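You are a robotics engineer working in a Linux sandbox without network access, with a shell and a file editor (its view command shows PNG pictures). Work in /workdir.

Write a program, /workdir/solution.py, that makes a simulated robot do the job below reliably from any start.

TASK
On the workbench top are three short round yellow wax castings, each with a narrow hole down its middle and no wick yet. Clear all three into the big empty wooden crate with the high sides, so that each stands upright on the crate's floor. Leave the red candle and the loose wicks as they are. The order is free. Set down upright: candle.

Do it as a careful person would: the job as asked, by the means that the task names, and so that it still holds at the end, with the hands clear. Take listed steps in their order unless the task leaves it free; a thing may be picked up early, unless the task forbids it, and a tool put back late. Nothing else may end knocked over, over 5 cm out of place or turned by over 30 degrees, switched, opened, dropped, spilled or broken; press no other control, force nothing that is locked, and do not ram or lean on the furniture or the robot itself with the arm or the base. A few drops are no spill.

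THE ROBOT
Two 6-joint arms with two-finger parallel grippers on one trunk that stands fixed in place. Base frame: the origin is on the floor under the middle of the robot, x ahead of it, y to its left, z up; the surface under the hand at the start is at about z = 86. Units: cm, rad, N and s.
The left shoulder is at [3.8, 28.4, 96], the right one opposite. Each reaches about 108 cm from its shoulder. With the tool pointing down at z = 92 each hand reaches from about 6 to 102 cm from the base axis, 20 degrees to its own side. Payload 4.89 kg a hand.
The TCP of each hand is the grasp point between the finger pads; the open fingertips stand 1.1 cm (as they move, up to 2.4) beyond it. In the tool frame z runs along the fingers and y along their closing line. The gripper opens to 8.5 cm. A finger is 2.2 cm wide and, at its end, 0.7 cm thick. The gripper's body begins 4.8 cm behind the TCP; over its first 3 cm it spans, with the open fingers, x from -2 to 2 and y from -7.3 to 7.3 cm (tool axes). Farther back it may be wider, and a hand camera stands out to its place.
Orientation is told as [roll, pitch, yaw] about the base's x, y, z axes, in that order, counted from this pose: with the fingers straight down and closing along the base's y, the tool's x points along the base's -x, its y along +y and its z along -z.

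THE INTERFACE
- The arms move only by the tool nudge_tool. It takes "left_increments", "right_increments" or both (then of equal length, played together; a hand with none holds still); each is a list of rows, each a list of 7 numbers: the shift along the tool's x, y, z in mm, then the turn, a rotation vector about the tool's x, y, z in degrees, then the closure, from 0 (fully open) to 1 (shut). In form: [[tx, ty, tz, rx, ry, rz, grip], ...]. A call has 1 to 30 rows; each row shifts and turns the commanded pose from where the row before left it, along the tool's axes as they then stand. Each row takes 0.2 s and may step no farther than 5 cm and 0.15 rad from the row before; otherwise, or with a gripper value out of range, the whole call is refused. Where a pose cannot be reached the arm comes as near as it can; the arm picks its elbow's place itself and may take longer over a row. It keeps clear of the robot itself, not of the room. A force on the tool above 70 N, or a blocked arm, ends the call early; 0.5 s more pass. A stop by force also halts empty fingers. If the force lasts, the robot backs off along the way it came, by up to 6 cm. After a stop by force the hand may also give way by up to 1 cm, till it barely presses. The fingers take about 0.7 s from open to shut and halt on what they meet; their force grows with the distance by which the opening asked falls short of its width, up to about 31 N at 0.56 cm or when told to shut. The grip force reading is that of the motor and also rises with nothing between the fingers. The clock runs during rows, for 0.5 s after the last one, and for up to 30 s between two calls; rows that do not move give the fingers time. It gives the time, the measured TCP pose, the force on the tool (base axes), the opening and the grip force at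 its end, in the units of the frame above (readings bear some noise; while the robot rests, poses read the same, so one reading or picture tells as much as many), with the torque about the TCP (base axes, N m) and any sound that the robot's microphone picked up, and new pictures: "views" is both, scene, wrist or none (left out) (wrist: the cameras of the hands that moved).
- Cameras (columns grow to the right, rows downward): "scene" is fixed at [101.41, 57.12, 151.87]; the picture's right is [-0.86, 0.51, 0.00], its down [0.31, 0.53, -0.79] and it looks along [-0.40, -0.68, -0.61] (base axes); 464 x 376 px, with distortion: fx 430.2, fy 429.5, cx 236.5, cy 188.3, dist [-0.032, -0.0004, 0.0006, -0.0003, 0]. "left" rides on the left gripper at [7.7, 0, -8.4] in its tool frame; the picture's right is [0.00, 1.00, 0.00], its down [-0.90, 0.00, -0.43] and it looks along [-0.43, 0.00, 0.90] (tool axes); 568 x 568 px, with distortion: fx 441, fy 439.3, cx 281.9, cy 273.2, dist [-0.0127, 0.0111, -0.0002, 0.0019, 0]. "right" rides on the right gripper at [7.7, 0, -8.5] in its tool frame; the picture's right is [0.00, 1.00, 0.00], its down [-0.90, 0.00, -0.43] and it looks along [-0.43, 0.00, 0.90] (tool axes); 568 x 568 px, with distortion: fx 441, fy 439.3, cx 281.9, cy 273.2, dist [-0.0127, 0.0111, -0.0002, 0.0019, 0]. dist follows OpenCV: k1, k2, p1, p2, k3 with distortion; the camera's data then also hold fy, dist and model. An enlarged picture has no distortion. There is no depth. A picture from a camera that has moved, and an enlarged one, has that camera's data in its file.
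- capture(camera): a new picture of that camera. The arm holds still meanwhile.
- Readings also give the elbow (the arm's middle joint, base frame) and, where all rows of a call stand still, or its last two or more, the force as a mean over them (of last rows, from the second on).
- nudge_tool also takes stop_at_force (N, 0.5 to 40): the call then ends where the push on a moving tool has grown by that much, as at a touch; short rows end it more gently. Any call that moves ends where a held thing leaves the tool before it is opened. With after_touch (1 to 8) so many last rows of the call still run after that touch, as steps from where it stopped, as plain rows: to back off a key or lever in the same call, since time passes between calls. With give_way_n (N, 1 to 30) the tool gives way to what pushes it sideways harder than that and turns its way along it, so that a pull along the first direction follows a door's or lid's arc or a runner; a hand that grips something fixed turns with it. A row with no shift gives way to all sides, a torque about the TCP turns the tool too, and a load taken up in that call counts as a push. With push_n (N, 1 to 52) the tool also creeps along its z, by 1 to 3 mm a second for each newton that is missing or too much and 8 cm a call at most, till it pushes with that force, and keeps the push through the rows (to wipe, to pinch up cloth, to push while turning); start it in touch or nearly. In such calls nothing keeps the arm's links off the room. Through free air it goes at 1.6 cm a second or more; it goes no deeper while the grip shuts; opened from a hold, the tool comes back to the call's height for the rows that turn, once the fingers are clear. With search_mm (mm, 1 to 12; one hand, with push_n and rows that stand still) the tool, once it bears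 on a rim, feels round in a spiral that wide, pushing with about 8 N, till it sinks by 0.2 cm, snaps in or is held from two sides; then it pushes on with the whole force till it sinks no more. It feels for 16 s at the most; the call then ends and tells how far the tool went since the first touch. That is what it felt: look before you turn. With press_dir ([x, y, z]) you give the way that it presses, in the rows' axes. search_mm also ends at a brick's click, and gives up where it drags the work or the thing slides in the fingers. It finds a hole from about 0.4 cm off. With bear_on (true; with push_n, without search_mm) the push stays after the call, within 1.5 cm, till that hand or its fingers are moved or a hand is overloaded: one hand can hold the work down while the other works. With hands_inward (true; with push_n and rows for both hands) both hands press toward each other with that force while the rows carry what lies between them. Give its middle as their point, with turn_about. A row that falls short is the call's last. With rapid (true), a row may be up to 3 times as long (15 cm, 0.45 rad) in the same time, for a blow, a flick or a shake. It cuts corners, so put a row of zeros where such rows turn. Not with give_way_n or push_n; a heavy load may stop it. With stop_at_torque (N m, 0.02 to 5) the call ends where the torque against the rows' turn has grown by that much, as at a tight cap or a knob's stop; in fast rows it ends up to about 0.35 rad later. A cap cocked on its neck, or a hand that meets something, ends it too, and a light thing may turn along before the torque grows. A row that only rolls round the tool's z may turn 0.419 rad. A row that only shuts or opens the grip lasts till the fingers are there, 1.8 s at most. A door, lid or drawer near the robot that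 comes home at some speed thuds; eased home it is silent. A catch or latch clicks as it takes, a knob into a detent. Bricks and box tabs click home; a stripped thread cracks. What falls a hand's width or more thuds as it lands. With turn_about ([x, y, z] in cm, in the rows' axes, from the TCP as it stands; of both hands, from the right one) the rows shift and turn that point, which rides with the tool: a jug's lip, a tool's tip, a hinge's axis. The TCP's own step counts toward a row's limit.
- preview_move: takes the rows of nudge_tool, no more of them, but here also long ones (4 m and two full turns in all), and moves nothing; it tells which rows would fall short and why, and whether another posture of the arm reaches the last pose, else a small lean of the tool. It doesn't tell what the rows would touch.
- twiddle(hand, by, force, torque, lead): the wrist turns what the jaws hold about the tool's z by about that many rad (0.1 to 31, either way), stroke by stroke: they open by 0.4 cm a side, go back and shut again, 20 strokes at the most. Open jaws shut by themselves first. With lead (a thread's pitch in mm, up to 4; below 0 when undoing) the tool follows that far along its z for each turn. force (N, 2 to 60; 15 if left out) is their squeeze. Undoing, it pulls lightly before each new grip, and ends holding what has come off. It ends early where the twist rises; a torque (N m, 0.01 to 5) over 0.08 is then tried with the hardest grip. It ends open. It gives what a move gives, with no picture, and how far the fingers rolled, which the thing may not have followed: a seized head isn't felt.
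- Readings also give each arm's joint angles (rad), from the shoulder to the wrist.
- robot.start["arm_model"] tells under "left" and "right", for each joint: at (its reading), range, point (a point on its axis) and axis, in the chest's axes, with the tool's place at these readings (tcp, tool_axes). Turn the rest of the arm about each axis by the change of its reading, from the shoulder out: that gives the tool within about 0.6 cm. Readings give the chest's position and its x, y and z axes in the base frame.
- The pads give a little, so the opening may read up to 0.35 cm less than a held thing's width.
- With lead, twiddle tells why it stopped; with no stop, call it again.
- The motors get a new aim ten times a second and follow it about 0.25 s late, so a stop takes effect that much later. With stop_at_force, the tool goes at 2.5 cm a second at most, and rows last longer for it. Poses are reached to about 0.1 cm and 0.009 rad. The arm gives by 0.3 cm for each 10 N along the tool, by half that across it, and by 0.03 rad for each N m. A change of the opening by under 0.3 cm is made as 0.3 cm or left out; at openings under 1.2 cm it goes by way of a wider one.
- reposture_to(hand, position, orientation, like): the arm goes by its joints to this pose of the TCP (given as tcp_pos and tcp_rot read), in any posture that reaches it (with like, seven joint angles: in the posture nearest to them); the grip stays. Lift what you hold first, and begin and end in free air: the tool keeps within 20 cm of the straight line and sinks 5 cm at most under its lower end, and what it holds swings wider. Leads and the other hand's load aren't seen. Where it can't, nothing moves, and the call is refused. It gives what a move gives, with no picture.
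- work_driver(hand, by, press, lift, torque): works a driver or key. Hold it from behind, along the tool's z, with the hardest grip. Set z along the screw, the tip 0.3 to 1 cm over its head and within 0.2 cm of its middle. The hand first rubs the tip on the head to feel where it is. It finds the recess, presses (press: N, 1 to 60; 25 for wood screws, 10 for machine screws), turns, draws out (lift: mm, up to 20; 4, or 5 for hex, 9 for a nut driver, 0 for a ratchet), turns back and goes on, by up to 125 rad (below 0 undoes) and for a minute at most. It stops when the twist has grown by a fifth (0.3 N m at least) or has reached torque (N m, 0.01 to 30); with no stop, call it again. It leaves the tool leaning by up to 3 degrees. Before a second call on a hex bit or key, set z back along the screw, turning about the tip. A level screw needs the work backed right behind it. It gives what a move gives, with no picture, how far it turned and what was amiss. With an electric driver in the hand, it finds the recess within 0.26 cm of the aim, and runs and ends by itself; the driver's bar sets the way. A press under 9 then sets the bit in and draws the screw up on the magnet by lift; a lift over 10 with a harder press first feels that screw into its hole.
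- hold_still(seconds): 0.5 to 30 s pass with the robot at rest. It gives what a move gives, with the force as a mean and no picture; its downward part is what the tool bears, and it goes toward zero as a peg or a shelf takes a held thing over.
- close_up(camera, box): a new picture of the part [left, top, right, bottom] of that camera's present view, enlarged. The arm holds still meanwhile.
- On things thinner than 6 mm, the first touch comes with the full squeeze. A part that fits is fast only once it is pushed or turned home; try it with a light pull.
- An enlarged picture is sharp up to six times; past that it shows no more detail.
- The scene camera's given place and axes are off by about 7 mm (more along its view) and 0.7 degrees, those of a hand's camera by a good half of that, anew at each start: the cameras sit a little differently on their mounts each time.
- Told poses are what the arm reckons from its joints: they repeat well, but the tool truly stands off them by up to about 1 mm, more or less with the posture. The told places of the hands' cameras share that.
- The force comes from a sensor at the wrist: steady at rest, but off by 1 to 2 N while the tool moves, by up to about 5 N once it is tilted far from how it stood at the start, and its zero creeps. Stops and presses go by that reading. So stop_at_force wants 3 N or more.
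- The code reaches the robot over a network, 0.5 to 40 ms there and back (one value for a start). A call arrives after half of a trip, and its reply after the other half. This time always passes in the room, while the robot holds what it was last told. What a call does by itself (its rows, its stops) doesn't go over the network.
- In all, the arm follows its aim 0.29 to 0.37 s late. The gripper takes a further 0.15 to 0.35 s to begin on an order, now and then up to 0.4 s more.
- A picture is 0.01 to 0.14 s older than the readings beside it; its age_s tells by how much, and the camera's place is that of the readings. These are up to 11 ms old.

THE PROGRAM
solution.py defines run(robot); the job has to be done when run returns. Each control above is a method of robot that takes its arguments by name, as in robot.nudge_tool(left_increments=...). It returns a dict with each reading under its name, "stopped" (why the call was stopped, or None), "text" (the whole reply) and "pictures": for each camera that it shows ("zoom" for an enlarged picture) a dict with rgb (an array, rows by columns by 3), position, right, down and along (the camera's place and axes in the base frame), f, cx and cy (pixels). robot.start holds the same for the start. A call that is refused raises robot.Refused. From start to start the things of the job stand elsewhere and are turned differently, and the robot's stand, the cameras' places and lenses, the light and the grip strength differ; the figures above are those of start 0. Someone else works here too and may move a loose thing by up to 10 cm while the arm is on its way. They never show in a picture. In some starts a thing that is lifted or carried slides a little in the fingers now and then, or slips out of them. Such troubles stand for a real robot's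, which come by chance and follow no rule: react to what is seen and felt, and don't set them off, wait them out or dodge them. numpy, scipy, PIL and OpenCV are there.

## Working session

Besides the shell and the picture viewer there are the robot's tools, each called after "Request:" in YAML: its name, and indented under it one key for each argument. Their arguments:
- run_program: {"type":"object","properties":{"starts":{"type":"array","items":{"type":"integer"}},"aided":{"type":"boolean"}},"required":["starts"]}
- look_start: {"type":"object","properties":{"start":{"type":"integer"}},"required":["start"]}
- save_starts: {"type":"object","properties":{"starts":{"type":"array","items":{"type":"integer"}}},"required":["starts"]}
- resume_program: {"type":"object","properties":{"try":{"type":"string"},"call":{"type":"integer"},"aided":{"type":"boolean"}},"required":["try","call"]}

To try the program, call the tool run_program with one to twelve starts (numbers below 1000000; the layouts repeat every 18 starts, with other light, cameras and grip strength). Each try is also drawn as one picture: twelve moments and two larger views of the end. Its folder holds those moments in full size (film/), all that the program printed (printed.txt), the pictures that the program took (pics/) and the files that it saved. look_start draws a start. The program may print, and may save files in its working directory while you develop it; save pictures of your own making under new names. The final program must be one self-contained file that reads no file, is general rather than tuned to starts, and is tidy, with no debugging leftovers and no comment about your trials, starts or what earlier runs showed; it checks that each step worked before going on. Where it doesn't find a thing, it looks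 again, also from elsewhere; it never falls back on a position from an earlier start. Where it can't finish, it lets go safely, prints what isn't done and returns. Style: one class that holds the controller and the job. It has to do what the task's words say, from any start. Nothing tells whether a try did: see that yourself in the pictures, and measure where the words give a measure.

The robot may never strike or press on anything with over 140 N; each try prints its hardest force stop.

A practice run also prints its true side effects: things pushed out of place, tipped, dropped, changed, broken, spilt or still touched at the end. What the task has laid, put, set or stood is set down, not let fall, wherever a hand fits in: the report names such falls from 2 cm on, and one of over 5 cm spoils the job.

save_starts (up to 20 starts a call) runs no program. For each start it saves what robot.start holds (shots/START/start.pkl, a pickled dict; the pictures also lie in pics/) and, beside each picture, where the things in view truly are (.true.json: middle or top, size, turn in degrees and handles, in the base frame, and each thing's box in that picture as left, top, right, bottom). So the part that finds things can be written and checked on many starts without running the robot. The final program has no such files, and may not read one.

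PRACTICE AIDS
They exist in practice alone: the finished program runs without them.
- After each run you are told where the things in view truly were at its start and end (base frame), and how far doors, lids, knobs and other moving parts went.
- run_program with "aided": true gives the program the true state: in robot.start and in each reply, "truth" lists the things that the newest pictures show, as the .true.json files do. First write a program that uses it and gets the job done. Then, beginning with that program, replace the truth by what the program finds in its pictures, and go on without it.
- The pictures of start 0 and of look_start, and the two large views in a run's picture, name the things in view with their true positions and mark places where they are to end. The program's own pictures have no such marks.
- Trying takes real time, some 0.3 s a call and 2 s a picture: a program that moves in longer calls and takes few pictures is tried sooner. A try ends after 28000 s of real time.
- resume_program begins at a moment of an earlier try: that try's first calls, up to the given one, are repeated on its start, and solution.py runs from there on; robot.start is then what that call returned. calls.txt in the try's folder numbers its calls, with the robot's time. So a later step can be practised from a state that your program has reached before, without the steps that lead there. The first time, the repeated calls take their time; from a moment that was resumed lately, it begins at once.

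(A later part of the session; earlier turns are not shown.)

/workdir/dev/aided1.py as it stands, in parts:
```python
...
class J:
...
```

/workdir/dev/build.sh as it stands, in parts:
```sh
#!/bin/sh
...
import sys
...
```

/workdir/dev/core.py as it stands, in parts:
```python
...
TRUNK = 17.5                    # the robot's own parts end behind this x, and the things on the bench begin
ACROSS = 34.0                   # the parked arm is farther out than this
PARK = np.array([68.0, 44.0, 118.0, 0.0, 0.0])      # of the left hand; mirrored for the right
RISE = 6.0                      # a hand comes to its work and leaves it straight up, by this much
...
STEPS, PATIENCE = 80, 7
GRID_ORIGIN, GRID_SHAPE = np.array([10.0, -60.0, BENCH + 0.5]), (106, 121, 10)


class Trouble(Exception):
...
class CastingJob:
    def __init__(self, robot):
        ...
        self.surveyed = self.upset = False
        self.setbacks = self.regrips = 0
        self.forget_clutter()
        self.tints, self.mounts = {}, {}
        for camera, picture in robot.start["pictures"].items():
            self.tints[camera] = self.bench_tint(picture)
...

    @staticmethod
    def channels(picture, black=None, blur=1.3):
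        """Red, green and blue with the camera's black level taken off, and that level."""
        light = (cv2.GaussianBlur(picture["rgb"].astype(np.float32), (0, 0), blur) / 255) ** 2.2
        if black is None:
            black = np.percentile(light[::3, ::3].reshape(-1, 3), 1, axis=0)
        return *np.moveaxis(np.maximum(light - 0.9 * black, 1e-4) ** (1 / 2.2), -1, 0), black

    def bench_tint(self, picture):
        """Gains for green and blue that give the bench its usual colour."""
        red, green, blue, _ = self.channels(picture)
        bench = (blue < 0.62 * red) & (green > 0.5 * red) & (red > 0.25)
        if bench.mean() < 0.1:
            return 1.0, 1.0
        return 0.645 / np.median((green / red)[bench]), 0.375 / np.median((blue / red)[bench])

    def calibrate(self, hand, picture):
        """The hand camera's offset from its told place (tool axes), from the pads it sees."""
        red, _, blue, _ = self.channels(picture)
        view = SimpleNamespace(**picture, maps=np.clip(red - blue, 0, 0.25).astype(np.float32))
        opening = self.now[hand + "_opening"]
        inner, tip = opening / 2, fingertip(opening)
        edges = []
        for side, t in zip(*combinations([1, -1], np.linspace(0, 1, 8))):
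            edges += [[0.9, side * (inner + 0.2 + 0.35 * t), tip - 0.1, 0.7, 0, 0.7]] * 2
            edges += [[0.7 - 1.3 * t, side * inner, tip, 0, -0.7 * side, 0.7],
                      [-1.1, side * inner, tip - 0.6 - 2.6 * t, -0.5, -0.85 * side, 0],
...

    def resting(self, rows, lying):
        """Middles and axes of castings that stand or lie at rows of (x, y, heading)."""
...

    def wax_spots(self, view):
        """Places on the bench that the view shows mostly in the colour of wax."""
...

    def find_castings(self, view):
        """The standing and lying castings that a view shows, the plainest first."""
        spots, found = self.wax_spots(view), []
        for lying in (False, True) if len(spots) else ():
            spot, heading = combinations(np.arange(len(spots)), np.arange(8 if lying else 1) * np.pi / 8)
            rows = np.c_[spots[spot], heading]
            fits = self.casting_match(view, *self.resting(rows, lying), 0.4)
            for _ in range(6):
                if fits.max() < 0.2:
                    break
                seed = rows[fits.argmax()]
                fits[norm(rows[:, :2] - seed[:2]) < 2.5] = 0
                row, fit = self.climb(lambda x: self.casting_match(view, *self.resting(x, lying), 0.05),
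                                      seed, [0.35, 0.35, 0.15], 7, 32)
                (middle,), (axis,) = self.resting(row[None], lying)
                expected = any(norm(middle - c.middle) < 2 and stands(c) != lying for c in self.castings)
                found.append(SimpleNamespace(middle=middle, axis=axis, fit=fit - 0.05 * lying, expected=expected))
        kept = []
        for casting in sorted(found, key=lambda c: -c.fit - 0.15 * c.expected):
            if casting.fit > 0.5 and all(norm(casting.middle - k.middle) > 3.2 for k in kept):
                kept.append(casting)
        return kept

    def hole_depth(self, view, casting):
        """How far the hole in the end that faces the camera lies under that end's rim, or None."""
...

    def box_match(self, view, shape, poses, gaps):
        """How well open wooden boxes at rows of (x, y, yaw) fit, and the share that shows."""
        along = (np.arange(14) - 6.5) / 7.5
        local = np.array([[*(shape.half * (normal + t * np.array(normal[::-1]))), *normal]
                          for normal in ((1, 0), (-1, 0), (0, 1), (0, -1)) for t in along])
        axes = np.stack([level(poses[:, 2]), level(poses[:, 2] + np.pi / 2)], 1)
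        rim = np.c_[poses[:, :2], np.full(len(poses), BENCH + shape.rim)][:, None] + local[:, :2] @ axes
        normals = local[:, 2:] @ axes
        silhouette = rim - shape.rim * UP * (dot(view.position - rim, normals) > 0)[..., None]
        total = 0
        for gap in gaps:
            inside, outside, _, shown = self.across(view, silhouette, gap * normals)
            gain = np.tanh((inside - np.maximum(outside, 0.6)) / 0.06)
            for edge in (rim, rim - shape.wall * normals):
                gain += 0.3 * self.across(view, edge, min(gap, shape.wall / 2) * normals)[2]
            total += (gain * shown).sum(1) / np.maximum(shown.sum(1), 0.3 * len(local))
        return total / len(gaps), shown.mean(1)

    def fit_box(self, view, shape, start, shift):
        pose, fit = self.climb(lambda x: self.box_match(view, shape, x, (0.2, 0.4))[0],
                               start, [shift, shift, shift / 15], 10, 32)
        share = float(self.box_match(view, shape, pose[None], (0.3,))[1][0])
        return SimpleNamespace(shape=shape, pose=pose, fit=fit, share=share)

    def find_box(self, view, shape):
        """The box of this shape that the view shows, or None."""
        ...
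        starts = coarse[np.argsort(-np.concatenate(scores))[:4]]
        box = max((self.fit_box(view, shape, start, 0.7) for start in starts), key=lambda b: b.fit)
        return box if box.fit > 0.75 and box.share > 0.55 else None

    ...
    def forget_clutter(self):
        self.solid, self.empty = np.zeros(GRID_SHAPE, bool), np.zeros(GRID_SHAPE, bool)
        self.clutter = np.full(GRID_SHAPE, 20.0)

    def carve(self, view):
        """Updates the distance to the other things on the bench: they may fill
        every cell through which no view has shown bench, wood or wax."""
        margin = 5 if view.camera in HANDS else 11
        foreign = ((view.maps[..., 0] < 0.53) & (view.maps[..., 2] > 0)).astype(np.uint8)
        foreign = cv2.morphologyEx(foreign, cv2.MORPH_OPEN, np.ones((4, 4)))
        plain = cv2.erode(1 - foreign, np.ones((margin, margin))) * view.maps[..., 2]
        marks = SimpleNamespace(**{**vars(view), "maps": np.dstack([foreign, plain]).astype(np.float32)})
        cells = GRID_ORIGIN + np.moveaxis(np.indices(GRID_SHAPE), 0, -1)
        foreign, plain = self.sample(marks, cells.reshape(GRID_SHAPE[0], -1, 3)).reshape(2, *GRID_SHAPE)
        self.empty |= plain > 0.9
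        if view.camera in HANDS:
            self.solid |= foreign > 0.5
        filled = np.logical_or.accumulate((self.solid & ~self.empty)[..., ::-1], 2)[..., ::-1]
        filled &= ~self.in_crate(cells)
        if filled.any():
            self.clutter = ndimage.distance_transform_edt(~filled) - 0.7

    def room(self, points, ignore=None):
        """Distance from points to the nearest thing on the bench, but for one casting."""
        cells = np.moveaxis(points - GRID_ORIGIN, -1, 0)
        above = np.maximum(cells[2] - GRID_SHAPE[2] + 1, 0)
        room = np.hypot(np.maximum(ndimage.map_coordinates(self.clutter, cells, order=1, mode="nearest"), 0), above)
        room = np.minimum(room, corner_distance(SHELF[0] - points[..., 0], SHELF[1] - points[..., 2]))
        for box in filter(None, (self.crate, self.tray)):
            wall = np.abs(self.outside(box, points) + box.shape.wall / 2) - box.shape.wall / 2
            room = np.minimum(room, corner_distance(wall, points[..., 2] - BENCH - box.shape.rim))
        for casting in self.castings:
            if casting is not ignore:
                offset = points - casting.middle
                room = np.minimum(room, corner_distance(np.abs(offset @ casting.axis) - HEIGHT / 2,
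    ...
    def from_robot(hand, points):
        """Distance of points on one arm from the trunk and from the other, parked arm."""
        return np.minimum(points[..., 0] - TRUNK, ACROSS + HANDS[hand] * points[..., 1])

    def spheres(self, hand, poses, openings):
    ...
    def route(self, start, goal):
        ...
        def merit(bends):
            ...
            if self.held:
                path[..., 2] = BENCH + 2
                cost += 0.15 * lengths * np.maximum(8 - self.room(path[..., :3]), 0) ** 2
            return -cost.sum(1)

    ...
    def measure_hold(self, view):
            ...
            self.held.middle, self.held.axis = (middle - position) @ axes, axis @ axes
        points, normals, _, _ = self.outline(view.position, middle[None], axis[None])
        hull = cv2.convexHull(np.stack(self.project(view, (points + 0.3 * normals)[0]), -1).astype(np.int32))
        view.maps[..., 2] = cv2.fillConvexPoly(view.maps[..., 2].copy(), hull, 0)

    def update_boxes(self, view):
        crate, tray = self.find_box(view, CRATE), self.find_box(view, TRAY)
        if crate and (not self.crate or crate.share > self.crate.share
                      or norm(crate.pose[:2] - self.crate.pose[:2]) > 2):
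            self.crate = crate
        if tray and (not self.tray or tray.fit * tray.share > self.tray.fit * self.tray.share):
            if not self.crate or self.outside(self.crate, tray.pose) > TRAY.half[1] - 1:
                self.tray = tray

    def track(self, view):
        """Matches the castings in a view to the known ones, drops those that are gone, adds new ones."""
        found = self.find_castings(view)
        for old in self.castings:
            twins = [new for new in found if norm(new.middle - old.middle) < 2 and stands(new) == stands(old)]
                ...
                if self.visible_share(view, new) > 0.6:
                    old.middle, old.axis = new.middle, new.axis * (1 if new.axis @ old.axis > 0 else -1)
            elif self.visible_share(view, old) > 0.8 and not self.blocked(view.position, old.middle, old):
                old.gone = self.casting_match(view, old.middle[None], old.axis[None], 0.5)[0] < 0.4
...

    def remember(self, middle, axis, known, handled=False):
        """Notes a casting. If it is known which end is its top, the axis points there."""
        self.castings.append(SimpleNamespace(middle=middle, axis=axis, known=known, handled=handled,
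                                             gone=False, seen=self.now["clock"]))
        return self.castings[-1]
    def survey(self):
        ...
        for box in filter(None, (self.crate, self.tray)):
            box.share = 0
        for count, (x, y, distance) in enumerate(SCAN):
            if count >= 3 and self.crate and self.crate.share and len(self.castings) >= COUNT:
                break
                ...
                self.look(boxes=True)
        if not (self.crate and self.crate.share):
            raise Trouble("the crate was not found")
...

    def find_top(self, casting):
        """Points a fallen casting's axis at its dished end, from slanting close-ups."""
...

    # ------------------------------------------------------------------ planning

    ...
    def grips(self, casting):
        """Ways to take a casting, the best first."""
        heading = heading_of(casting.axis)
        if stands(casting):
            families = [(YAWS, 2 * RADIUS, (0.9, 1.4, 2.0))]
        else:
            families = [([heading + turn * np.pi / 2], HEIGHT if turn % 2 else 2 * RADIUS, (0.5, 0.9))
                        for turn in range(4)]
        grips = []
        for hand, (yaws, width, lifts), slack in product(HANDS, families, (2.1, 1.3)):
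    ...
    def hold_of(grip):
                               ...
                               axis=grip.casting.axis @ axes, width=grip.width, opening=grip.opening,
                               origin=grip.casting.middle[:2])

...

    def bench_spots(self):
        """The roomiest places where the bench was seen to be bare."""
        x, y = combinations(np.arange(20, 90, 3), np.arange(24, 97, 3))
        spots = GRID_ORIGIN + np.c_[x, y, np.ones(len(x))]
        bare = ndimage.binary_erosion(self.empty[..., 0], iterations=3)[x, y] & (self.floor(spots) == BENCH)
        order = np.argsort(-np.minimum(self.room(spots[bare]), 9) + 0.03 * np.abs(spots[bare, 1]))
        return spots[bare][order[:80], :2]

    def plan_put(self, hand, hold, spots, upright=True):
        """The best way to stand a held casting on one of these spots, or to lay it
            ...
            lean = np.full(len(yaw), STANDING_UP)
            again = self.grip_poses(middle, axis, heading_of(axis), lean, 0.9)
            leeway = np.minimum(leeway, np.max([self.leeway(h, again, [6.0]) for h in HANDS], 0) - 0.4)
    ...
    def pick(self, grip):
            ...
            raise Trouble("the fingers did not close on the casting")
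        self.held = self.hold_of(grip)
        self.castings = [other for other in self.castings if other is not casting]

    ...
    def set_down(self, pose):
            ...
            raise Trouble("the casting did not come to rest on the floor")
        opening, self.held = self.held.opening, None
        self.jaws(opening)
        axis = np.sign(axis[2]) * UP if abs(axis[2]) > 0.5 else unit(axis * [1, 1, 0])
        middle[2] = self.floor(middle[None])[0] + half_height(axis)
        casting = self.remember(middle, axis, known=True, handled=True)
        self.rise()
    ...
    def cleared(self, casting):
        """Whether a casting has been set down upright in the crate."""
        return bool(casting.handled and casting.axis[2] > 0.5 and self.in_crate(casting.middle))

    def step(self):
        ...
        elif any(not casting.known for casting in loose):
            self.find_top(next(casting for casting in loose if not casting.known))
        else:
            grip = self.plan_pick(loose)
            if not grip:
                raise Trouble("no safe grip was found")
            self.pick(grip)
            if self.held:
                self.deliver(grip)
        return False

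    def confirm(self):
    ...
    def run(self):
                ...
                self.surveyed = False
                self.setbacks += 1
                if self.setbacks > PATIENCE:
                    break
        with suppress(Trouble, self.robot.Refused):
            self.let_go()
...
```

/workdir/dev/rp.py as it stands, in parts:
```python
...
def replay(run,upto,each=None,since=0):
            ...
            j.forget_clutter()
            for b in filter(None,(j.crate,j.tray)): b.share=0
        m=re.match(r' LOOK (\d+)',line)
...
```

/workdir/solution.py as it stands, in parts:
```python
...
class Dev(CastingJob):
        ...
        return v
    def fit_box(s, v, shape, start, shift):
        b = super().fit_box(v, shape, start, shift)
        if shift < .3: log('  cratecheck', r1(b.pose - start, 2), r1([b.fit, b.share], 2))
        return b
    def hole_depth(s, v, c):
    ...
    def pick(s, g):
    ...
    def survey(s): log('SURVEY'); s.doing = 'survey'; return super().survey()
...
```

View /workdir/m.png

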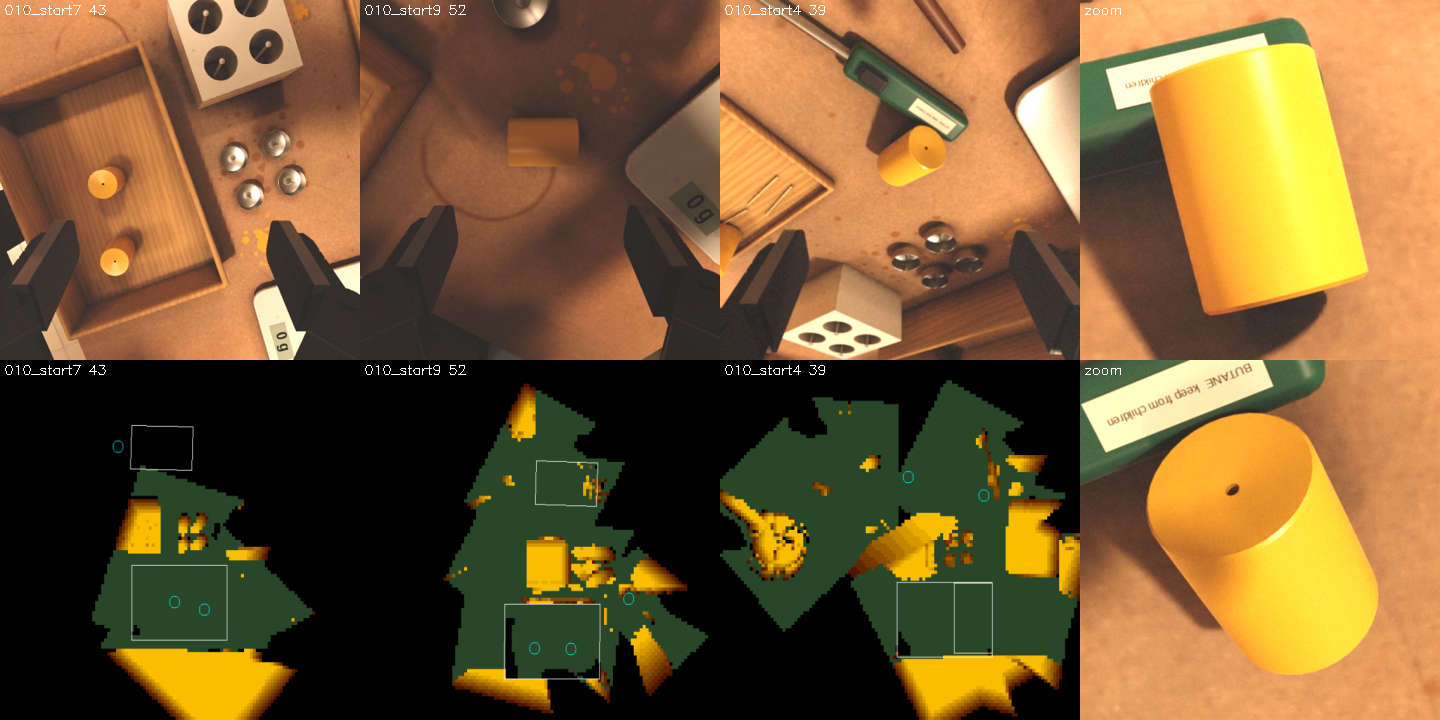

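```bash
cd /workdir/dev && grep -n "fell short\|short\|clear" ../runs/010_start4/calls.txt | cut -c1-400 | head -4; cat > t16.py <<'E'
from t3 import *
L=pickle.load(open('/workdir/runs/010_start4/log.pkl','rb')); j=job('start4'); S=j.robot.start
def fk(hand,q):
    m=S['arm_model'][hand]; P=np.array(m['point']+[m['tcp']],float); A=np.array(m['axis'],float); d=np.array(q)-m['at']
    for k in range(7):
        R=Rotation.from_rotvec(A[k]*d[k]); P[k+1:]=P[k]+R.apply(P[k+1:]-P[k]); A[k+1:]=R.apply(A[k+1:]) if k<6 else A[k+1:]
    return P+S['chest position']
e=[e for e in L if e['cam']=='right'][-1]; print(fk('left',e['read']['left_joint angles']).round(0).tolist(), e['read']['left_elbow'])
j.now.update(e['read'])
for p in ([35.5,24.7,117.8,190,12],[38.9,20.3,116.3,154,21]):
    p=np.array(p,float); p[3:]=np.radians(p[3:]); c,r=j.spheres('right',p,[8.5]); print(c[-4:].round(0).tolist(),'cam',c[3].round(0))
E
python3 t16.py; grep "  go" ../runs/010_start4/log.txt | awk '/t 229.3/{f=1} f' | head -24 | cut -c1-110
```

```text
[[6.0, 42.0, 96.0], [9.0, 29.0, 96.0], [9.0, 29.0, 96.0], [18.0, 44.0, 137.0], [55.0, 54.0, 142.0], [58.0, 41.0, 142.0], [68.0, 44.0, 132.0], [68.0, 44.0, 118.0]] [17.61, 44.21, 136.8]
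[[31.0, 24.0, 141.0], [25.0, 15.0, 140.0], [31.0, 12.0, 140.0], [37.0, 8.0, 140.0]] cam [ 41.  26. 129.]
[[31.0, 24.0, 139.0], [26.0, 16.0, 139.0], [32.0, 12.0, 139.0], [37.0, 9.0, 139.0]] cam [ 43.  18. 128.]
  go right [75.8, -27.6, 99.1, 102.0, 40.0] at [75.9, -27.6, 99.1, 102.0, 40.0] F [0.3, -1.0, 0.4] op 5.84   t
  go right [75.9, -27.6, 99.1, 102.0, 40.0] at [75.9, -27.6, 99.1, 102.0, 40.0] F [0.3, -1.0, 0.4] op 5.84   t
  go right [75.9, -27.6, 99.1, 102.0, 40.0] at [75.9, -27.6, 99.1, 102.0, 40.0] F [0.4, -0.8, 0.4] op 8.52   t
  go right [36.7, 1.5, 119.4, 90.0, 20.0] at [36.5, 1.5, 119.3, 90.0, 20.0] F [0.3, -0.7, 0.2] op 8.52   t 234
  go right [36.7, 1.5, 119.4, 90.0, 20.0] at [36.5, 1.5, 119.3, 90.0, 20.0] F [0.3, -0.7, 0.2] op 8.52   t 234
  go right [36.5, 1.5, 119.3, 90.0, 20.0] at [36.5, 1.5, 119.3, 90.0, 20.0] F [0.3, -0.7, 0.2] op 8.52   t 234
  go right [36.5, 1.5, 119.3, 90.0, 20.0] at [36.5, 1.5, 119.3, 90.0, 20.0] F [0.3, -0.7, 0.2] op 8.52   t 234
  go right [59.2, 6.0, 115.4, 120.0, 20.0] at [59.2, 5.9, 115.4, 120.0, 20.0] F [0.0, 0.1, 0.5] op 8.52   t 23
  go right [59.2, 6.0, 115.4, 120.0, 20.0] at [59.2, 5.9, 115.4, 120.0, 20.0] F [0.0, 0.1, 0.5] op 8.52   t 23
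  go right [59.2, 5.9, 115.4, 120.0, 20.0] at [59.2, 5.9, 115.4, 120.0, 20.0] F [0.0, 0.1, 0.5] op 8.52   t 23
  go right [59.2, 5.9, 115.4, 120.0, 20.0] at [59.2, 5.9, 115.4, 120.0, 20.0] F [0.0, 0.1, 0.5] op 8.52   t 23
  go right [80.4, -0.9, 109.4, 170.0, 20.0] at [80.4, -1.0, 109.5, 170.0, 20.0] F [-0.8, -0.1, 0.4] op 8.52   
  go right [80.4, -0.9, 109.4, 170.0, 20.0] at [80.4, -1.0, 109.5, 170.0, 20.0] F [-0.8, -0.1, 0.4] op 8.52   
  go right [80.4, -1.0, 109.5, 170.0, 20.0] at [80.4, -1.0, 109.5, 170.0, 20.0] F [-0.8, -0.1, 0.4] op 8.52   
  go right [80.4, -1.0, 109.5, 170.0, 20.0] at [80.4, -1.0, 109.5, 170.0, 20.0] F [-0.8, -0.1, 0.4] op 8.52   
  go right [34.4, 25.3, 118.1, 190.0, 12.0] at [35.5, 24.7, 117.8, 190.0, 12.0] F [-0.4, -0.2, 0.4] op 8.52   
  go right [35.5, 24.7, 117.8, 190.0, 12.0] at [35.5, 24.7, 117.8, 190.0, 12.0] F [-0.4, -0.2, 0.4] op 8.52   
  go right [35.5, 24.7, 117.8, 190.0, 12.0] at [35.5, 24.7, 117.8, 190.0, 12.0] F [-0.4, -0.2, 0.4] op 8.52   
  go right [36.6, 9.1, 119.4, 80.0, 20.0] at [35.5, 24.8, 117.9, 189.0, 12.0] F [-0.2, -0.1, 0.4] op 8.52   t 
  go right [35.5, 24.8, 117.9, 189.0, 12.0] at [35.5, 24.8, 117.9, 189.0, 12.0] F [-0.2, -0.1, 0.4] op 8.52   
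  go right [35.5, 24.8, 117.9, 189.0, 12.0] at [35.5, 24.8, 117.9, 189.0, 12.0] F [-0.2, -0.1, 0.4] op 8.52   
  go right [43.2, -5.1, 119.4, 130.0, 20.0] at [43.1, -5.3, 119.4, 130.0, 20.0] F [0.0, -0.5, 0.5] op 8.52   t
  go right [43.2, -5.1, 119.4, 130.0, 20.0] at [43.1, -5.3, 119.4, 130.0, 20.0] F [0.0, -0.5, 0.5] op 8.52   t
  go right [43.1, -5.3, 119.4, 130.0, 20.0] at [43.1, -5.3, 119.4, 130.0, 20.0] F [0.0, -0.5, 0.5] op 8.52   t
```

```bash
cd /workdir/dev && python3 - <<'E'
from ed import *
edit([
('''ACROSS = 34.0                   # the parked arm is farther out than this
''','''ACROSS = 34.0                   # the parked forearm is farther out than this
ELBOW, ELBOW_RADIUS = np.array([20.0, 31.0]), 9.0   # of the parked left arm
'''),
('''        return np.minimum(points[..., 0] - TRUNK, ACROSS + HANDS[hand] * points[..., 1])
''','''        place = points[..., :2] * [1, -HANDS[hand]]
        return np.min([place[..., 0] - TRUNK, ACROSS - place[..., 1], norm(place - ELBOW) - ELBOW_RADIUS], 0)
'''),
])
swap('    def resting(self','    def wax_spots','''    def resting(self, rows, up, perch=0.0):
        """Middles and axes of castings at rows of (x, y, heading), given the upward
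        part of their axes and the height of what they rest on above the floor."""
        axes = np.sqrt(max(1 - up ** 2, 0)) * level(rows[:, 2]) + up * UP
        return np.c_[rows[:, :2], self.floor(rows[:, :2]) + perch + half_height(axes)], axes

    def fit_resting(self, view, row, up, perch=0.0):
        row, fit = self.climb(lambda x: self.casting_match(view, *self.resting(x, up, perch), 0.05),
                              row, [0.35, 0.35, 0.15], 7, 32)
        (middle,), (axis,) = self.resting(row[None], up, perch)
        return SimpleNamespace(middle=middle, axis=axis, perch=perch, fit=fit)

    def silhouette(self, view, middle, axis):
        """Pixels of a polygon just around a casting."""
        points, normals, _, _ = self.outline(view.position, middle[None], axis[None])
        return cv2.convexHull(np.stack(self.project(view, (points + 0.3 * normals)[0]), -1).astype(np.int32))

''')
swap('    def find_castings(self','    def hole_depth','''    def find_castings(self, view):
        """The castings that a view shows, the plainest first. In doubt they rest as they did before."""
        found = [(0.15, self.fit_resting(view, [*c.middle[:2], heading_of(c.axis)], c.axis[2], c.perch))
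                 for c in self.castings]
        spots = self.wax_spots(view)
        for up, headings in ((1, 1), (0, 8)) if len(spots) else ():
            spot, heading = combinations(np.arange(len(spots)), np.arange(headings) * np.pi / 8)
            rows = np.c_[spots[spot], heading]
            fits = self.casting_match(view, *self.resting(rows, up), 0.4)
            for _ in range(6):
                if fits.max() < 0.2:
                    break
                seed = rows[fits.argmax()]
                fits[norm(rows[:, :2] - seed[:2]) < 2.5] = 0
                found.append((0.05 * up, self.fit_resting(view, seed, up)))
        kept = []
        for _, casting in sorted(found, key=lambda pair: -pair[0] - pair[1].fit):
            if casting.fit > 0.5 and all(norm(casting.middle - k.middle) > 3.2 for k in kept):
                kept.append(casting)
        return kept

''')
swap('    def box_match(self','    def find_box','''    def box_match(self, view, shape, poses, gaps):
        """How well open wooden boxes at rows of (x, y, yaw) fit, and the share that shows."""
        along = (np.arange(14) - 6.5) / 7.5
        local = np.array([[*(shape.half * (normal + t * np.array(normal[::-1]))), *normal]
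                          for normal in ((1, 0), (-1, 0), (0, 1), (0, -1)) for t in along])
        axes = np.stack([level(poses[:, 2]), level(poses[:, 2] + np.pi / 2)], 1)
        middle = np.c_[poses[:, :2], np.full(len(poses), BENCH + shape.rim)][:, None]
        rim, normals = middle + local[:, :2] @ axes, local[:, 2:] @ axes
        silhouette = rim - shape.rim * UP * (dot(view.position - rim, normals) > 0)[..., None]
        total = 0
        for gap in gaps:
            inside, outside, _, shown = self.across(view, silhouette, gap * normals)
            gain = np.tanh((inside - np.maximum(outside, 0.6)) / 0.06)
            for edge in (rim, rim - shape.wall * normals):
                gain += 0.3 * self.across(view, edge, min(gap, shape.wall / 2) * normals)[2]
            total += (gain * shown).sum(1) / np.maximum(shown.sum(1), 0.3 * len(local))
        return total / len(gaps), shown.mean(1)

    def fit_box(self, view, shape, start):
        pose, fit = self.climb(lambda x: self.box_match(view, shape, x, (0.2, 0.4))[0],
                               start, [0.7, 0.7, 0.05], 10, 32)
        share = float(self.box_match(view, shape, pose[None], (0.3,))[1][0])
        return SimpleNamespace(shape=shape, pose=pose, fit=fit, share=share)

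''')
edit([
('''self.fit_box(view, shape, start, 0.7)''','''self.fit_box(view, shape, start)'''),
('''        self.clutter = np.full(GRID_SHAPE, 20.0)
''','''        self.clutter, self.bare = np.full(GRID_SHAPE, 20.0), np.zeros(GRID_SHAPE[:2])
'''),
])
swap('    def carve(self','    def room','''    def carve(self, view):
        """Updates the distance to the other things on the bench: they may fill
        every cell through which no view has shown bench or wood."""
        shown = view.maps[..., 2].astype(np.uint8)
        for casting in self.castings:
            if (casting.middle - view.position) @ view.along > HEIGHT:
                cv2.fillConvexPoly(shown, self.silhouette(view, casting.middle, casting.axis), 0)
        foreign = cv2.morphologyEx((view.maps[..., 0] < 0.53) * shown, cv2.MORPH_OPEN, np.ones((4, 4)))
        plain = cv2.erode(1 - foreign, np.ones((5, 5))) * shown
        marks = SimpleNamespace(**{**vars(view), "maps": np.dstack([foreign, plain]).astype(np.float32)})
        foreign, plain = self.sample(marks, CELLS.reshape(GRID_SHAPE[0], -1, 3)).reshape(2, *GRID_SHAPE)
        sight = view.position - CELLS
        at_rim = CELLS + sight * np.maximum(BENCH + CRATE.rim - CELLS[..., 2:], 0) / sight[..., 2:]
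        self.empty |= (plain > 0.9) & ~self.in_crate(at_rim)
        self.solid |= (foreign > 0.5) & ~self.in_crate(at_rim)
        self.map_clutter()

    def map_clutter(self):
        filled = np.logical_or.accumulate((self.solid & ~self.empty)[..., ::-1], 2)[..., ::-1]
        filled &= ~self.in_crate(CELLS)
        if filled.any():
            self.clutter = ndimage.distance_transform_edt(~filled) - 0.7
        self.bare = ndimage.distance_transform_edt(self.empty[..., 0])

    def bareness(self, points):
        """How far around points the bench is known to be free."""
        bare = ndimage.map_coordinates(self.bare, np.moveaxis(points[..., :2] - GRID_ORIGIN[:2], -1, 0), order=1)
        return np.minimum(bare, self.room(points[..., :3] * [1, 1, 0] + (BENCH + 1.5) * UP))

''')
edit([
('''(106, 121, 10)
''','''(106, 121, 10)
CELLS = GRID_ORIGIN + np.moveaxis(np.indices(GRID_SHAPE), 0, -1)
'''),
('''                path[..., 2] = BENCH + 2
                cost += 0.15 * lengths * np.maximum(8 - self.room(path[..., :3]), 0) ** 2
''','''                cost += 0.15 * lengths * np.maximum(8 - self.bareness(path), 0) ** 2
'''),
('''        points, normals, _, _ = self.outline(view.position, middle[None], axis[None])
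        hull = cv2.convexHull(np.stack(self.project(view, (points + 0.3 * normals)[0]), -1).astype(np.int32))
        view.maps[..., 2] = cv2.fillConvexPoly(view.maps[..., 2].copy(), hull, 0)
''','''        view.maps[..., 2] = cv2.fillConvexPoly(view.maps[..., 2].copy(), self.silhouette(view, middle, axis), 0)
'''),
('''                    old.middle, old.axis = new.middle, new.axis * (1 if new.axis @ old.axis > 0 else -1)
''','''                    old.middle, old.perch = new.middle, new.perch
                    old.axis = new.axis * np.copysign(1, new.axis @ old.axis)
'''),
('''    def remember(self, middle, axis, known, handled=False):''','''    def remember(self, middle, axis, known, handled=False, perch=0.0):'''),
('''        self.castings.append(SimpleNamespace(middle=middle, axis=axis, known=known, handled=handled,
                                             gone=False, seen=self.now["clock"]))''','''        self.castings.append(SimpleNamespace(middle=middle, axis=axis, perch=perch, known=known,
                                             handled=handled, gone=False, seen=self.now["clock"]))'''),
])
swap('    def find_top(self','    # ------------------------------------------------------------------ planning','''    def enlarge(self, view, point):
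        """A close-up of what a view shows around a point."""
        centre = np.array(self.project(view, point))
        half = 4.5 * view.f / norm(point - view.position)
        box = np.clip([*(centre - half), *(centre + half)], 0, min(view.rgb.shape[:2]) - 1)
        picture = self.robot.close_up(camera=self.hand, box=[int(edge) for edge in box])["pictures"]["zoom"]
        return self.develop(self.hand, picture, view.black, 2.0)

    def inspect(self, casting):
        """Looks at a casting from four sides: how it rests, what is near it, and which end is its top."""
        first = self.random.uniform(0, np.pi / 2) if stands(casting) else heading_of(casting.axis)
        views, close_ups = [], []
        for heading in first + np.arange(4) * np.pi / 2:
            if self.aim(casting.middle, 25, 0.65, heading + np.array([-0.35, 0, 0.35]), casting):
                views.append(self.look())
                close_ups.append(self.enlarge(views[-1], casting.middle))
        if len(views) > 1:
            casting = self.locate(casting, views)
        if casting:
            self.find_top(casting, close_ups)

    def locate(self, casting, views):
        """Replaces a casting by what several views show in its place, resting in any way."""
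        starts = product((0, 1.5), (casting.axis, UP, unit(UP + casting.axis), unit(UP - 0.99 * casting.axis)))
        middle, axis, _ = max((self.fit_free(views, casting.middle + rise * UP, axis, 0.7, 0.25, 0.3)
                               for rise, axis in starts), key=lambda result: result[2])
        self.castings = [c for c in self.castings if c is not casting and norm(c.middle - middle) > 3.2]
        if sorted(self.casting_match(view, middle[None], axis[None], 0.5)[0] for view in views)[-2] < 0.5:
            return None
        up = np.sign(axis[2]) if abs(axis[2]) > 0.97 else axis[2] * (abs(axis[2]) > 0.2)
        (rested,), (axis,) = self.resting(np.array([[*middle[:2], heading_of(axis)]]), up)
        perch = middle[2] - rested[2] if middle[2] - rested[2] > 0.8 else 0.0
        if perch:
            self.empty |= (norm((CELLS - middle)[..., :2]) < 9) & (CELLS[..., 2] > BENCH + perch)
            self.map_clutter()
        return self.remember(rested + perch * UP, axis, False, casting.handled, perch)

    def find_top(self, casting, close_ups):
        """Points a casting's axis at its dished end; in doubt, upward."""
        evidence = DISH / 3 * casting.axis[2]
        for view in close_ups:
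            facing = casting.axis @ unit(view.position - casting.middle)
            depth = self.hole_depth(view, casting) if 0.4 < abs(facing) < 0.9 else None
            if depth is not None:
                evidence += np.sign(facing) * np.clip(depth - DISH / 2, -0.6 * DISH, 0.6 * DISH)
        casting.axis, casting.known = casting.axis * np.copysign(1, evidence), True

''')
edit([
('''        heading = heading_of(casting.axis)
        if stands(casting):
            families = [(YAWS, 2 * RADIUS, (0.9, 1.4, 2.0))]
        else:
            families = [([heading + turn * np.pi / 2], HEIGHT if turn % 2 else 2 * RADIUS, (0.5, 0.9))
                        for turn in range(4)]
''','''        lengthwise, up = heading_of(casting.axis) + np.array([0, np.pi]), abs(casting.axis[2])
        families = [(YAWS, 2 * RADIUS, (0.9, 1.4, 2.0)) if up > 0.99 else (lengthwise, 2 * RADIUS, (0.5, 0.9))]
        if up < 0.01:
            families.append((lengthwise + np.pi / 2, HEIGHT, (0.5, 0.9)))
'''),
('''                               origin=grip.casting.middle[:2])''','''                               origin=grip.casting.middle[:2], stood=grip.casting.axis[2] > 0.5)'''),
('''        opening, self.held = self.held.opening, None
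        self.jaws(opening)
        axis = np.sign''','''        hold, self.held = self.held, None
        self.jaws(hold.opening)
        axis = np.sign'''),
('''known=True, handled=True)''','''known=hold.stood, handled=True)'''),
('''        return bool(casting.handled and casting.axis[2] > 0.5 and self.in_crate(casting.middle))''',
 '''        return bool(casting.handled and casting.known and casting.axis[2] > 0.99 and self.in_crate(casting.middle))'''),
('''            self.find_top(next(casting for casting in loose if not casting.known))
        else:
            grip = self.plan_pick(loose)
            if not grip:
                raise Trouble("no safe grip was found")
            self.pick(grip)
            if self.held:
                self.deliver(grip)
        return False
''','''            self.inspect(next(casting for casting in loose if not casting.known))
        elif grip := self.plan_pick(loose):
            self.pick(grip)
            if self.held:
                self.deliver(grip)
        else:
            print("Looking closer: no safe grip was found.")
            self.setbacks += 1
            self.inspect(loose[self.setbacks % len(loose)])
        return False
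'''),
('''                self.setbacks += 1
                if self.setbacks > PATIENCE:
                    break
''','''                self.setbacks += 1
            if self.setbacks > PATIENCE:
                break
'''),
])
swap('    def bench_spots(self','    def plan_put','''    def bench_spots(self):
        """The roomiest places where the bench was seen to be bare."""
        spots = CELLS[20:90:3, 24:97:3, 0].reshape(-1, 3)
        bareness = self.bareness(spots) * (self.floor(spots) == BENCH)
        best = np.argsort(-np.minimum(bareness, 10) + 0.03 * np.abs(spots[:, 1]))[:60]
        return spots[best[bareness[best] > 4], :2]

''')
edit([('''    def fit_box(s, v, shape, start, shift):
        b = super().fit_box(v, shape, start, shift)
        if shift < .3: log('  cratecheck', r1(b.pose - start, 2), r1([b.fit, b.share], 2))
        return b
''','''    def locate(s, c, vs):
        n = super().locate(c, vs); log('  LOCATE', len(vs), n and (r1(n.middle), r1(n.axis, 2), round(n.perch, 1)), [(t['centre'], t['tilt']) for t in s.now.get('truth', []) if t['name'] == 'unwicked candle' and norm(t['centre'] - c.middle) < 4]); return n
    def inspect(s, c): log('INSPECT', r1(c.middle), r1(c.axis)); s.doing = 'top'; super().inspect(c)
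'''),
("    def find_top(s, c): log('FINDTOP', r1(c.middle), r1(c.axis)); s.doing = 'top'; super().find_top(c); log('  top ->', r1(c.axis))","    def find_top(s, c, z): super().find_top(c, z); log('  top ->', r1(c.axis))"),
("log('  DEPTH', len(PICS)-1, d, 'facing', np.sign(c.axis @ (v.position - c.middle)))","log('  DEPTH', d and round(d, 2), 'facing', r1(c.axis @ unit(v.position - c.middle)))")],'/workdir/dev/wrap.txt')
E
sed -i 's/FINDTOP/INSPECT\\|LOCATE/' lg.sh
cat > t17.py <<'E'
# all box detections in all survey pictures: true and false ones
from t3 import *
from multiprocessing import Pool
def one(d):
    L=pickle.load(open(d+'/log.pkl','rb')); j=job('start%d'%(int(d.split('start')[-1])%18)); out=[]
    C=[crate(e) for e in L if e['truth'] and crate(e)]
    if not C: return out
    for i,e in enumerate(L):
        if e['tag'] not in('survey','confirm'): continue
        j.now.update(e['read']); v=j.develop(e['cam'],e['pic']); b=j.find_box(v,CRATE)
        if b:
            x,y=combinations(np.linspace(-.85,.85,12),np.linspace(-.8,.8,8)); P=np.array([*b.pose[:2],93])+np.outer(x*16,level(b.pose[2]))+np.outer(y*11,level(b.pose[2]+np.pi/2))
            w,br,sh=j.sample(v,P[None])[:,0]; ok=(sh>.9)&(br>np.log(.3))
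            out.append((d[-11:],i,round(float(norm(b.pose[:2]-C[0]['top'][:2])),1),round(b.fit,2),round(b.share,2),round(float((w[ok]>.66).mean()),2),round(float(np.median(w[ok])),2)))
    return out
with Pool(2) as P: R=sum(P.map(one,sorted(glob.glob('/workdir/runs/0[01][089]_*'))),[])
T=[r for r in R if r[2]<2]; print(len(T),'true; min fit',sorted(r[3] for r in T)[:6],'wood',sorted(r[5] for r in T)[:6],'err',max(r[2] for r in T)); print([r for r in R if r[2]>=2])
E
time python3 t17.py
```

```text
85 true; min fit [0.81, 0.81, 0.81, 0.85, 0.93, 0.96] wood [0.57, 0.66, 0.68, 0.69, 0.71, 0.71] err 0.6
[('/010_start7', 44, 50.1, 0.89, 0.55, 0.43, 0.65)]
real	0m19.771s
user	0m31.693s
sys	0m6.339s
```

```bash
cd /workdir/dev && python3 - <<'E'
from ed import *
swap('    def update_boxes(self','    def track','''    def update_boxes(self, view):
        """Keeps the best sighting of the crate and of the tray, and follows a crate that was shifted."""
        crate = self.find_box(view, CRATE)
        if crate and self.crate:
            shift = norm(crate.pose[:2] - self.crate.pose[:2])
            if 2 < shift < 15 or crate.quality > max(self.crate.quality, 0.9 * (shift >= 15)):
                self.crate = crate
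        self.crate = self.crate or crate
        trays = [tray for tray in (self.tray, self.find_box(view, TRAY))
                 if tray and not (self.crate and self.outside(self.crate, tray.pose) < TRAY.half[1] - 1)]
        self.tray = max(trays, key=lambda tray: tray.quality, default=None)

''')
edit([
('''fit=fit, share=share)''','''fit=fit, share=share, quality=fit * share)'''),
('''box.fit > 0.75 and box.share > 0.55 else''','''box.fit > 0.75 and box.quality > 0.62 else'''),
('''            box.share = 0
''','''            box.quality = 0
'''),
('''self.crate and self.crate.share and len''','''self.crate and self.crate.quality and len'''),
('''(self.crate and self.crate.share):''','''(self.crate and self.crate.quality):'''),
])
E
sed -i 's/b.share=0/b.quality=0/' rp.py; ./build.sh x_drop.txt; python3 -m pyflakes core.py 2>&1 | head; python3 - <<'E'
from rp import *
j=replay('010_start4',45,None,33); print([(c.middle.round(1),c.axis.round(1)) for c in j.castings])
V=[]
for i in(39,41,43,45):
    e=j.L[i]; j.now.update(e['read']); V.append(j.develop(e['cam'],e['pic']))
c=min(j.castings,key=lambda c:norm(c.middle-[76,-28,88])); t=time.time(); n=j.locate(c,V); print(n,time.time()-t)
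print([(t['centre'],t['tilt']) for t in cands(e)])
Z=[]
for i in(40,42,44,46):
    e=j.L[i]; j.now.update(e['read']); Z.append(j.develop(e['cam'],e['pic'],V[0].black,2.0)); print(n.axis@unit(Z[-1].position-n.middle),j.hole_depth(Z[-1],n))
print(len(j.bench_spots()),j.plan_pick([n]))
E
```

```text
python3.13: No module named pyflakes
[(array([ 76. , -28.4,  87.8]), array([-0.2,  1. ,  0. ])), (array([81.1, -2.3, 88.6]), array([0., 0., 1.]))]
namespace(middle=array([ 76.05209033, -28.29383025,  88.83665934]), axis=array([ 0.19955157, -0.862036  ,  0.46591104]), perch=0.0, known=False, handled=False, gone=False, seen=159.9) 0.8048250675201416
[([86.8, -2.0, 89.0], 0), ([80.9, -2.8, 89.1], 3), ([76.0, -28.3, 88.8], 64)]
0.7876292483202928 0.18460191687872102
-0.026788908111063138 -0.2469636666885604
0.8023566525811049 0.30025403726951894
0.11902475793603114 -0.39626743480485394
60 None
```

```bash
cd /workdir/dev && python3 - <<'E'
from rp import *
j=replay('010_start4',45,None,27); V=[]
for i in(39,41,43,45):
    e=j.L[i]; j.now.update(e['read']); V.append(j.develop(e['cam'],e['pic']))
c=min(j.castings,key=lambda c:norm(c.middle-[76,-28,88])); n=j.locate(c,V)
G=j.grips(n); print(len(G),[(g.hand,np.degrees(g.pose[3:]).round().tolist(),round(g.merit,1)) for g in G[:8]]); print(j.plan_pick([n]))
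H=np.where(j.clutter<0,np.arange(1,11),0).max(2); print(H[58:76,22:42][::-1,::-1])
yaw,lean,lift=combinations(heading_of(n.axis)+np.array([0,np.pi]),LEANS,[.9]); P=j.grip_poses(n.middle,n.axis,yaw,lean,lift); print(j.leeway('right',P,[5,3.7],n).round(1))
mont([mapim(j),rgb(V[0]),waxim(V[0]),waxim(V[2])],range(4),'/workdir/m.png',4,380)
E
```

```text
0 []
None
[[ 0  0  0  0  0  0  0  0  0  0  0  2  2  0  0  0  0  0  0 10]
 [ 0  0  0  0  0  0  0  0  0  0  2  4  3  0  0  0  0  0  0  0]
 [ 0  0  0  0  0  0  0  0  0  0  0  3  3  2  0  0  0  0  0  0]
 [ 0  0  0  0  0  0  0  0  0  0  0  3  3  2  0  0  0  0  0  0]
 [ 0  0  0  0  0  0  0  0  0  0  0  4  4  2  0  0  0  0  0  0]
 [ 0  0  0  0  0  0  0  0  0  0  1  3  4  3  0  0  0  0  0  0]
 [ 0  0  0  0  0  0  0  0  0  1  2  3  4  3  2  0  0  0  0  0]
 [ 0  0  0  0  0  0  0  0  3  2  2  6  4  3  2  0  0  0  0  0]
 [ 0  0  0  0  0  0  0  0  0  0  0  0  5  3  2  0  0  0  0  0]
 [ 0  0  0  0  0  0  0  0  0  0  0  0  5  4  2  0  0  0  0  0]
 [ 0  0  0  0  0  0  0  0  0  0  0  0  0  3  3  0  0  0  0  0]
 [ 0  0  0  0  0  0  0  0  0  0  0  0  0  0  0  0  0  0  0  3]
 [ 0  0  0  0  0  0  0  0  0  0  0  0  0  0  0  0  0  0  3  5]
 [ 0  0  0  0  0  0  0  0  0  0  0  0  0  0  0  0  0  0  4  7]
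 [ 0  0  0  0  0  0  0  0  0  0  0  0  0  0  0  0  0  0  4  9]
 [ 0  0  0  0  0  0  0  0  0  0  0  0  0  0  0  0  0  0  5 10]
 [ 0  0  0  0  0  0  0  0  0  0  0  0  0  0  0  0  0  0  5 10]
 [10  0  0  0  0  0  0  0  0  0  0  0  0  0  0  0  0  0  6 10]]
[-0.5 -0.4 -0.4 -0.4 -0.4 -0.4 -0.4 -0.4 -0.4 -0.4 -0.4 -0.4 -0.4 -0.4
 -0.4 -0.4 -0.4 -0.4 -0.4 -0.4 -0.4 -0.4 -0.4 -0.4 -0.4 -0.4 -0.4 -0.4
 -0.4 -0.4 -0.4 -0.4 -0.4 -0.4 -0.4 -0.4 -0.4 -0.4 -0.4 -0.4 -0.4 -1.1]
```

View /workdir/m.png

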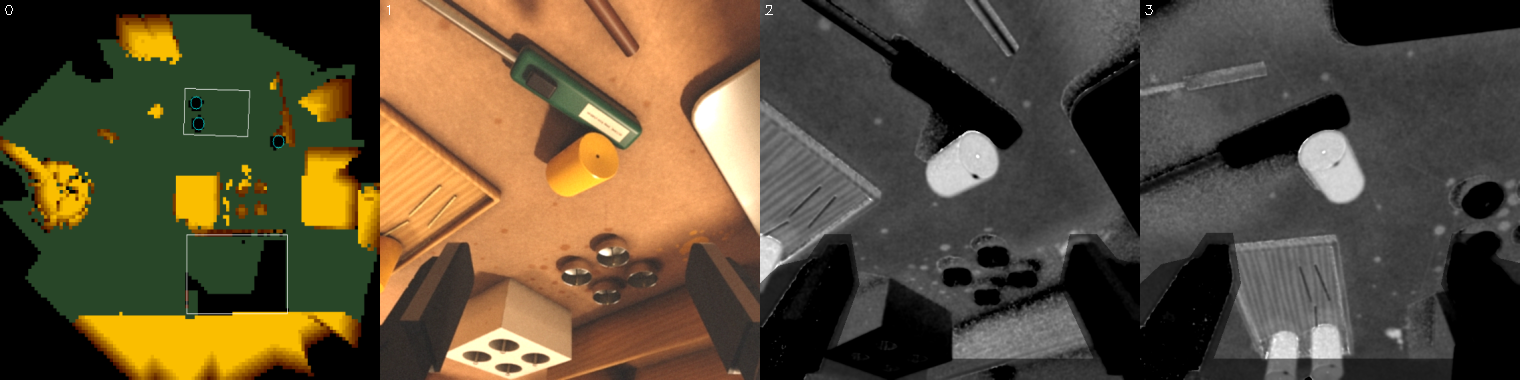

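```bash
cd /workdir/dev && python3 - <<'E'
from ed import *
swap('    @staticmethod\n    def grip_poses','    @staticmethod\n    def hold_of','''    @staticmethod
    def grip_poses(pads, yaw, lean):
        """Poses with the middle of the finger pads at these points."""
        return np.c_[pads - 0.42 * orientation(yaw, lean)[..., 2], yaw, lean]

    def grips(self, casting):
        """Ways to take a casting: across it, or by its ends if it lies level."""
        lengthwise, up = heading_of(casting.axis) + np.array([0, np.pi]), abs(casting.axis[2])
        if up > 0.99:
            families = [(YAWS, 2 * RADIUS, 0, (0.9, 1.4, 2.0))]
        else:
            families = [(lengthwise, 2 * RADIUS, shift, (0.5, 0.9)) for shift in (-1.0, -0.2, 0.6, 1.4)]
        if up < 0.01:
            families.append((lengthwise + np.pi / 2, HEIGHT, 0, (0.5, 0.9)))
        for hand, (yaws, width, shift, lifts), slack in product(HANDS, families, (2.1, 1.3)):
            yaw, lean, lift = combinations(yaws, LEANS, lifts)
            poses = self.grip_poses(casting.middle + shift * casting.axis + np.outer(lift, UP), yaw, lean)
            leeway = self.leeway(hand, poses, [width + slack, width], casting)
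            merit = (np.minimum(leeway, 1) + self.convenience(hand, poses) + 0.6 * slack
                     - 0.6 * lift - 0.2 * abs(shift - 0.6) - np.abs(lean - BEST_LEAN))
            for one_lean in np.unique(lean[leeway > 0.25]):
                best = np.where((lean == one_lean) & (leeway > 0.25), merit, -np.inf).argmax()
                yield SimpleNamespace(casting=casting, hand=hand, pose=poses[best], width=width,
                                      opening=width + slack, merit=merit[best])

''')
edit([
('''self.grip_poses(middle, axis, heading_of(axis), lean, 0.9)''','''self.grip_poses(middle + 0.6 * axis + 0.9 * UP, heading_of(axis), lean)'''),
('''            self.clutter = ndimage.distance_transform_edt(~filled) - 0.7
''','''            depth = np.maximum(ndimage.distance_transform_edt(filled) - 1, 0)
            self.clutter = ndimage.distance_transform_edt(~filled) - 0.7 - depth
'''),
('''        room = np.hypot(np.maximum(ndimage.map_coordinates(self.clutter, cells, order=1, mode="nearest"), 0), above)
''','''        clutter = ndimage.map_coordinates(self.clutter, cells, order=1, mode="nearest") + self.trim
        room = np.hypot(np.maximum(clutter, 0), above)
'''),
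('''        self.setbacks = self.regrips = 0
        self.forget_clutter()
''','''        self.setbacks = self.regrips = 0
        self.trim = 0.0         # taken off the clutter's ample outline where no grip fits otherwise
        self.forget_clutter()
'''),
('''        self.held = self.hold_of(grip)
''','''        self.held, self.trim = self.hold_of(grip), 0.0
'''),
('''            self.setbacks += 1
            self.inspect(''','''            self.setbacks, self.trim = self.setbacks + 1, min(self.trim + 0.35, 1.75)
            self.inspect('''),
])
E
./build.sh x_drop.txt; python3 - <<'E'
from rp import *
j=replay('010_start4',45,None,27); V=[]
for i in(39,41,43,45):
    e=j.L[i]; j.now.update(e['read']); V.append(j.develop(e['cam'],e['pic']))
c=min(j.castings,key=lambda c:norm(c.middle-[76,-28,88])); n=j.locate(c,V)
for j.trim in(0,.35,.7,1.05):
    t=time.time(); G=list(j.grips(n)); g=j.plan_pick([n]); print(len(G),g and (g.hand,g.pose[:3].round(1),np.degrees(g.pose[3:]).round(),g.opening),time.time()-t)
E
```

```text
0 None 0.08515238761901855
0 None 0.08288240432739258
58 ('right', array([ 76. , -28.3,  90.2]), array([103.,  30.]), 5.800000000000001) 0.3557283878326416
100 ('right', array([ 76. , -28.3,  90.2]), array([103.,  30.]), 5.800000000000001) 0.3791930675506592
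```

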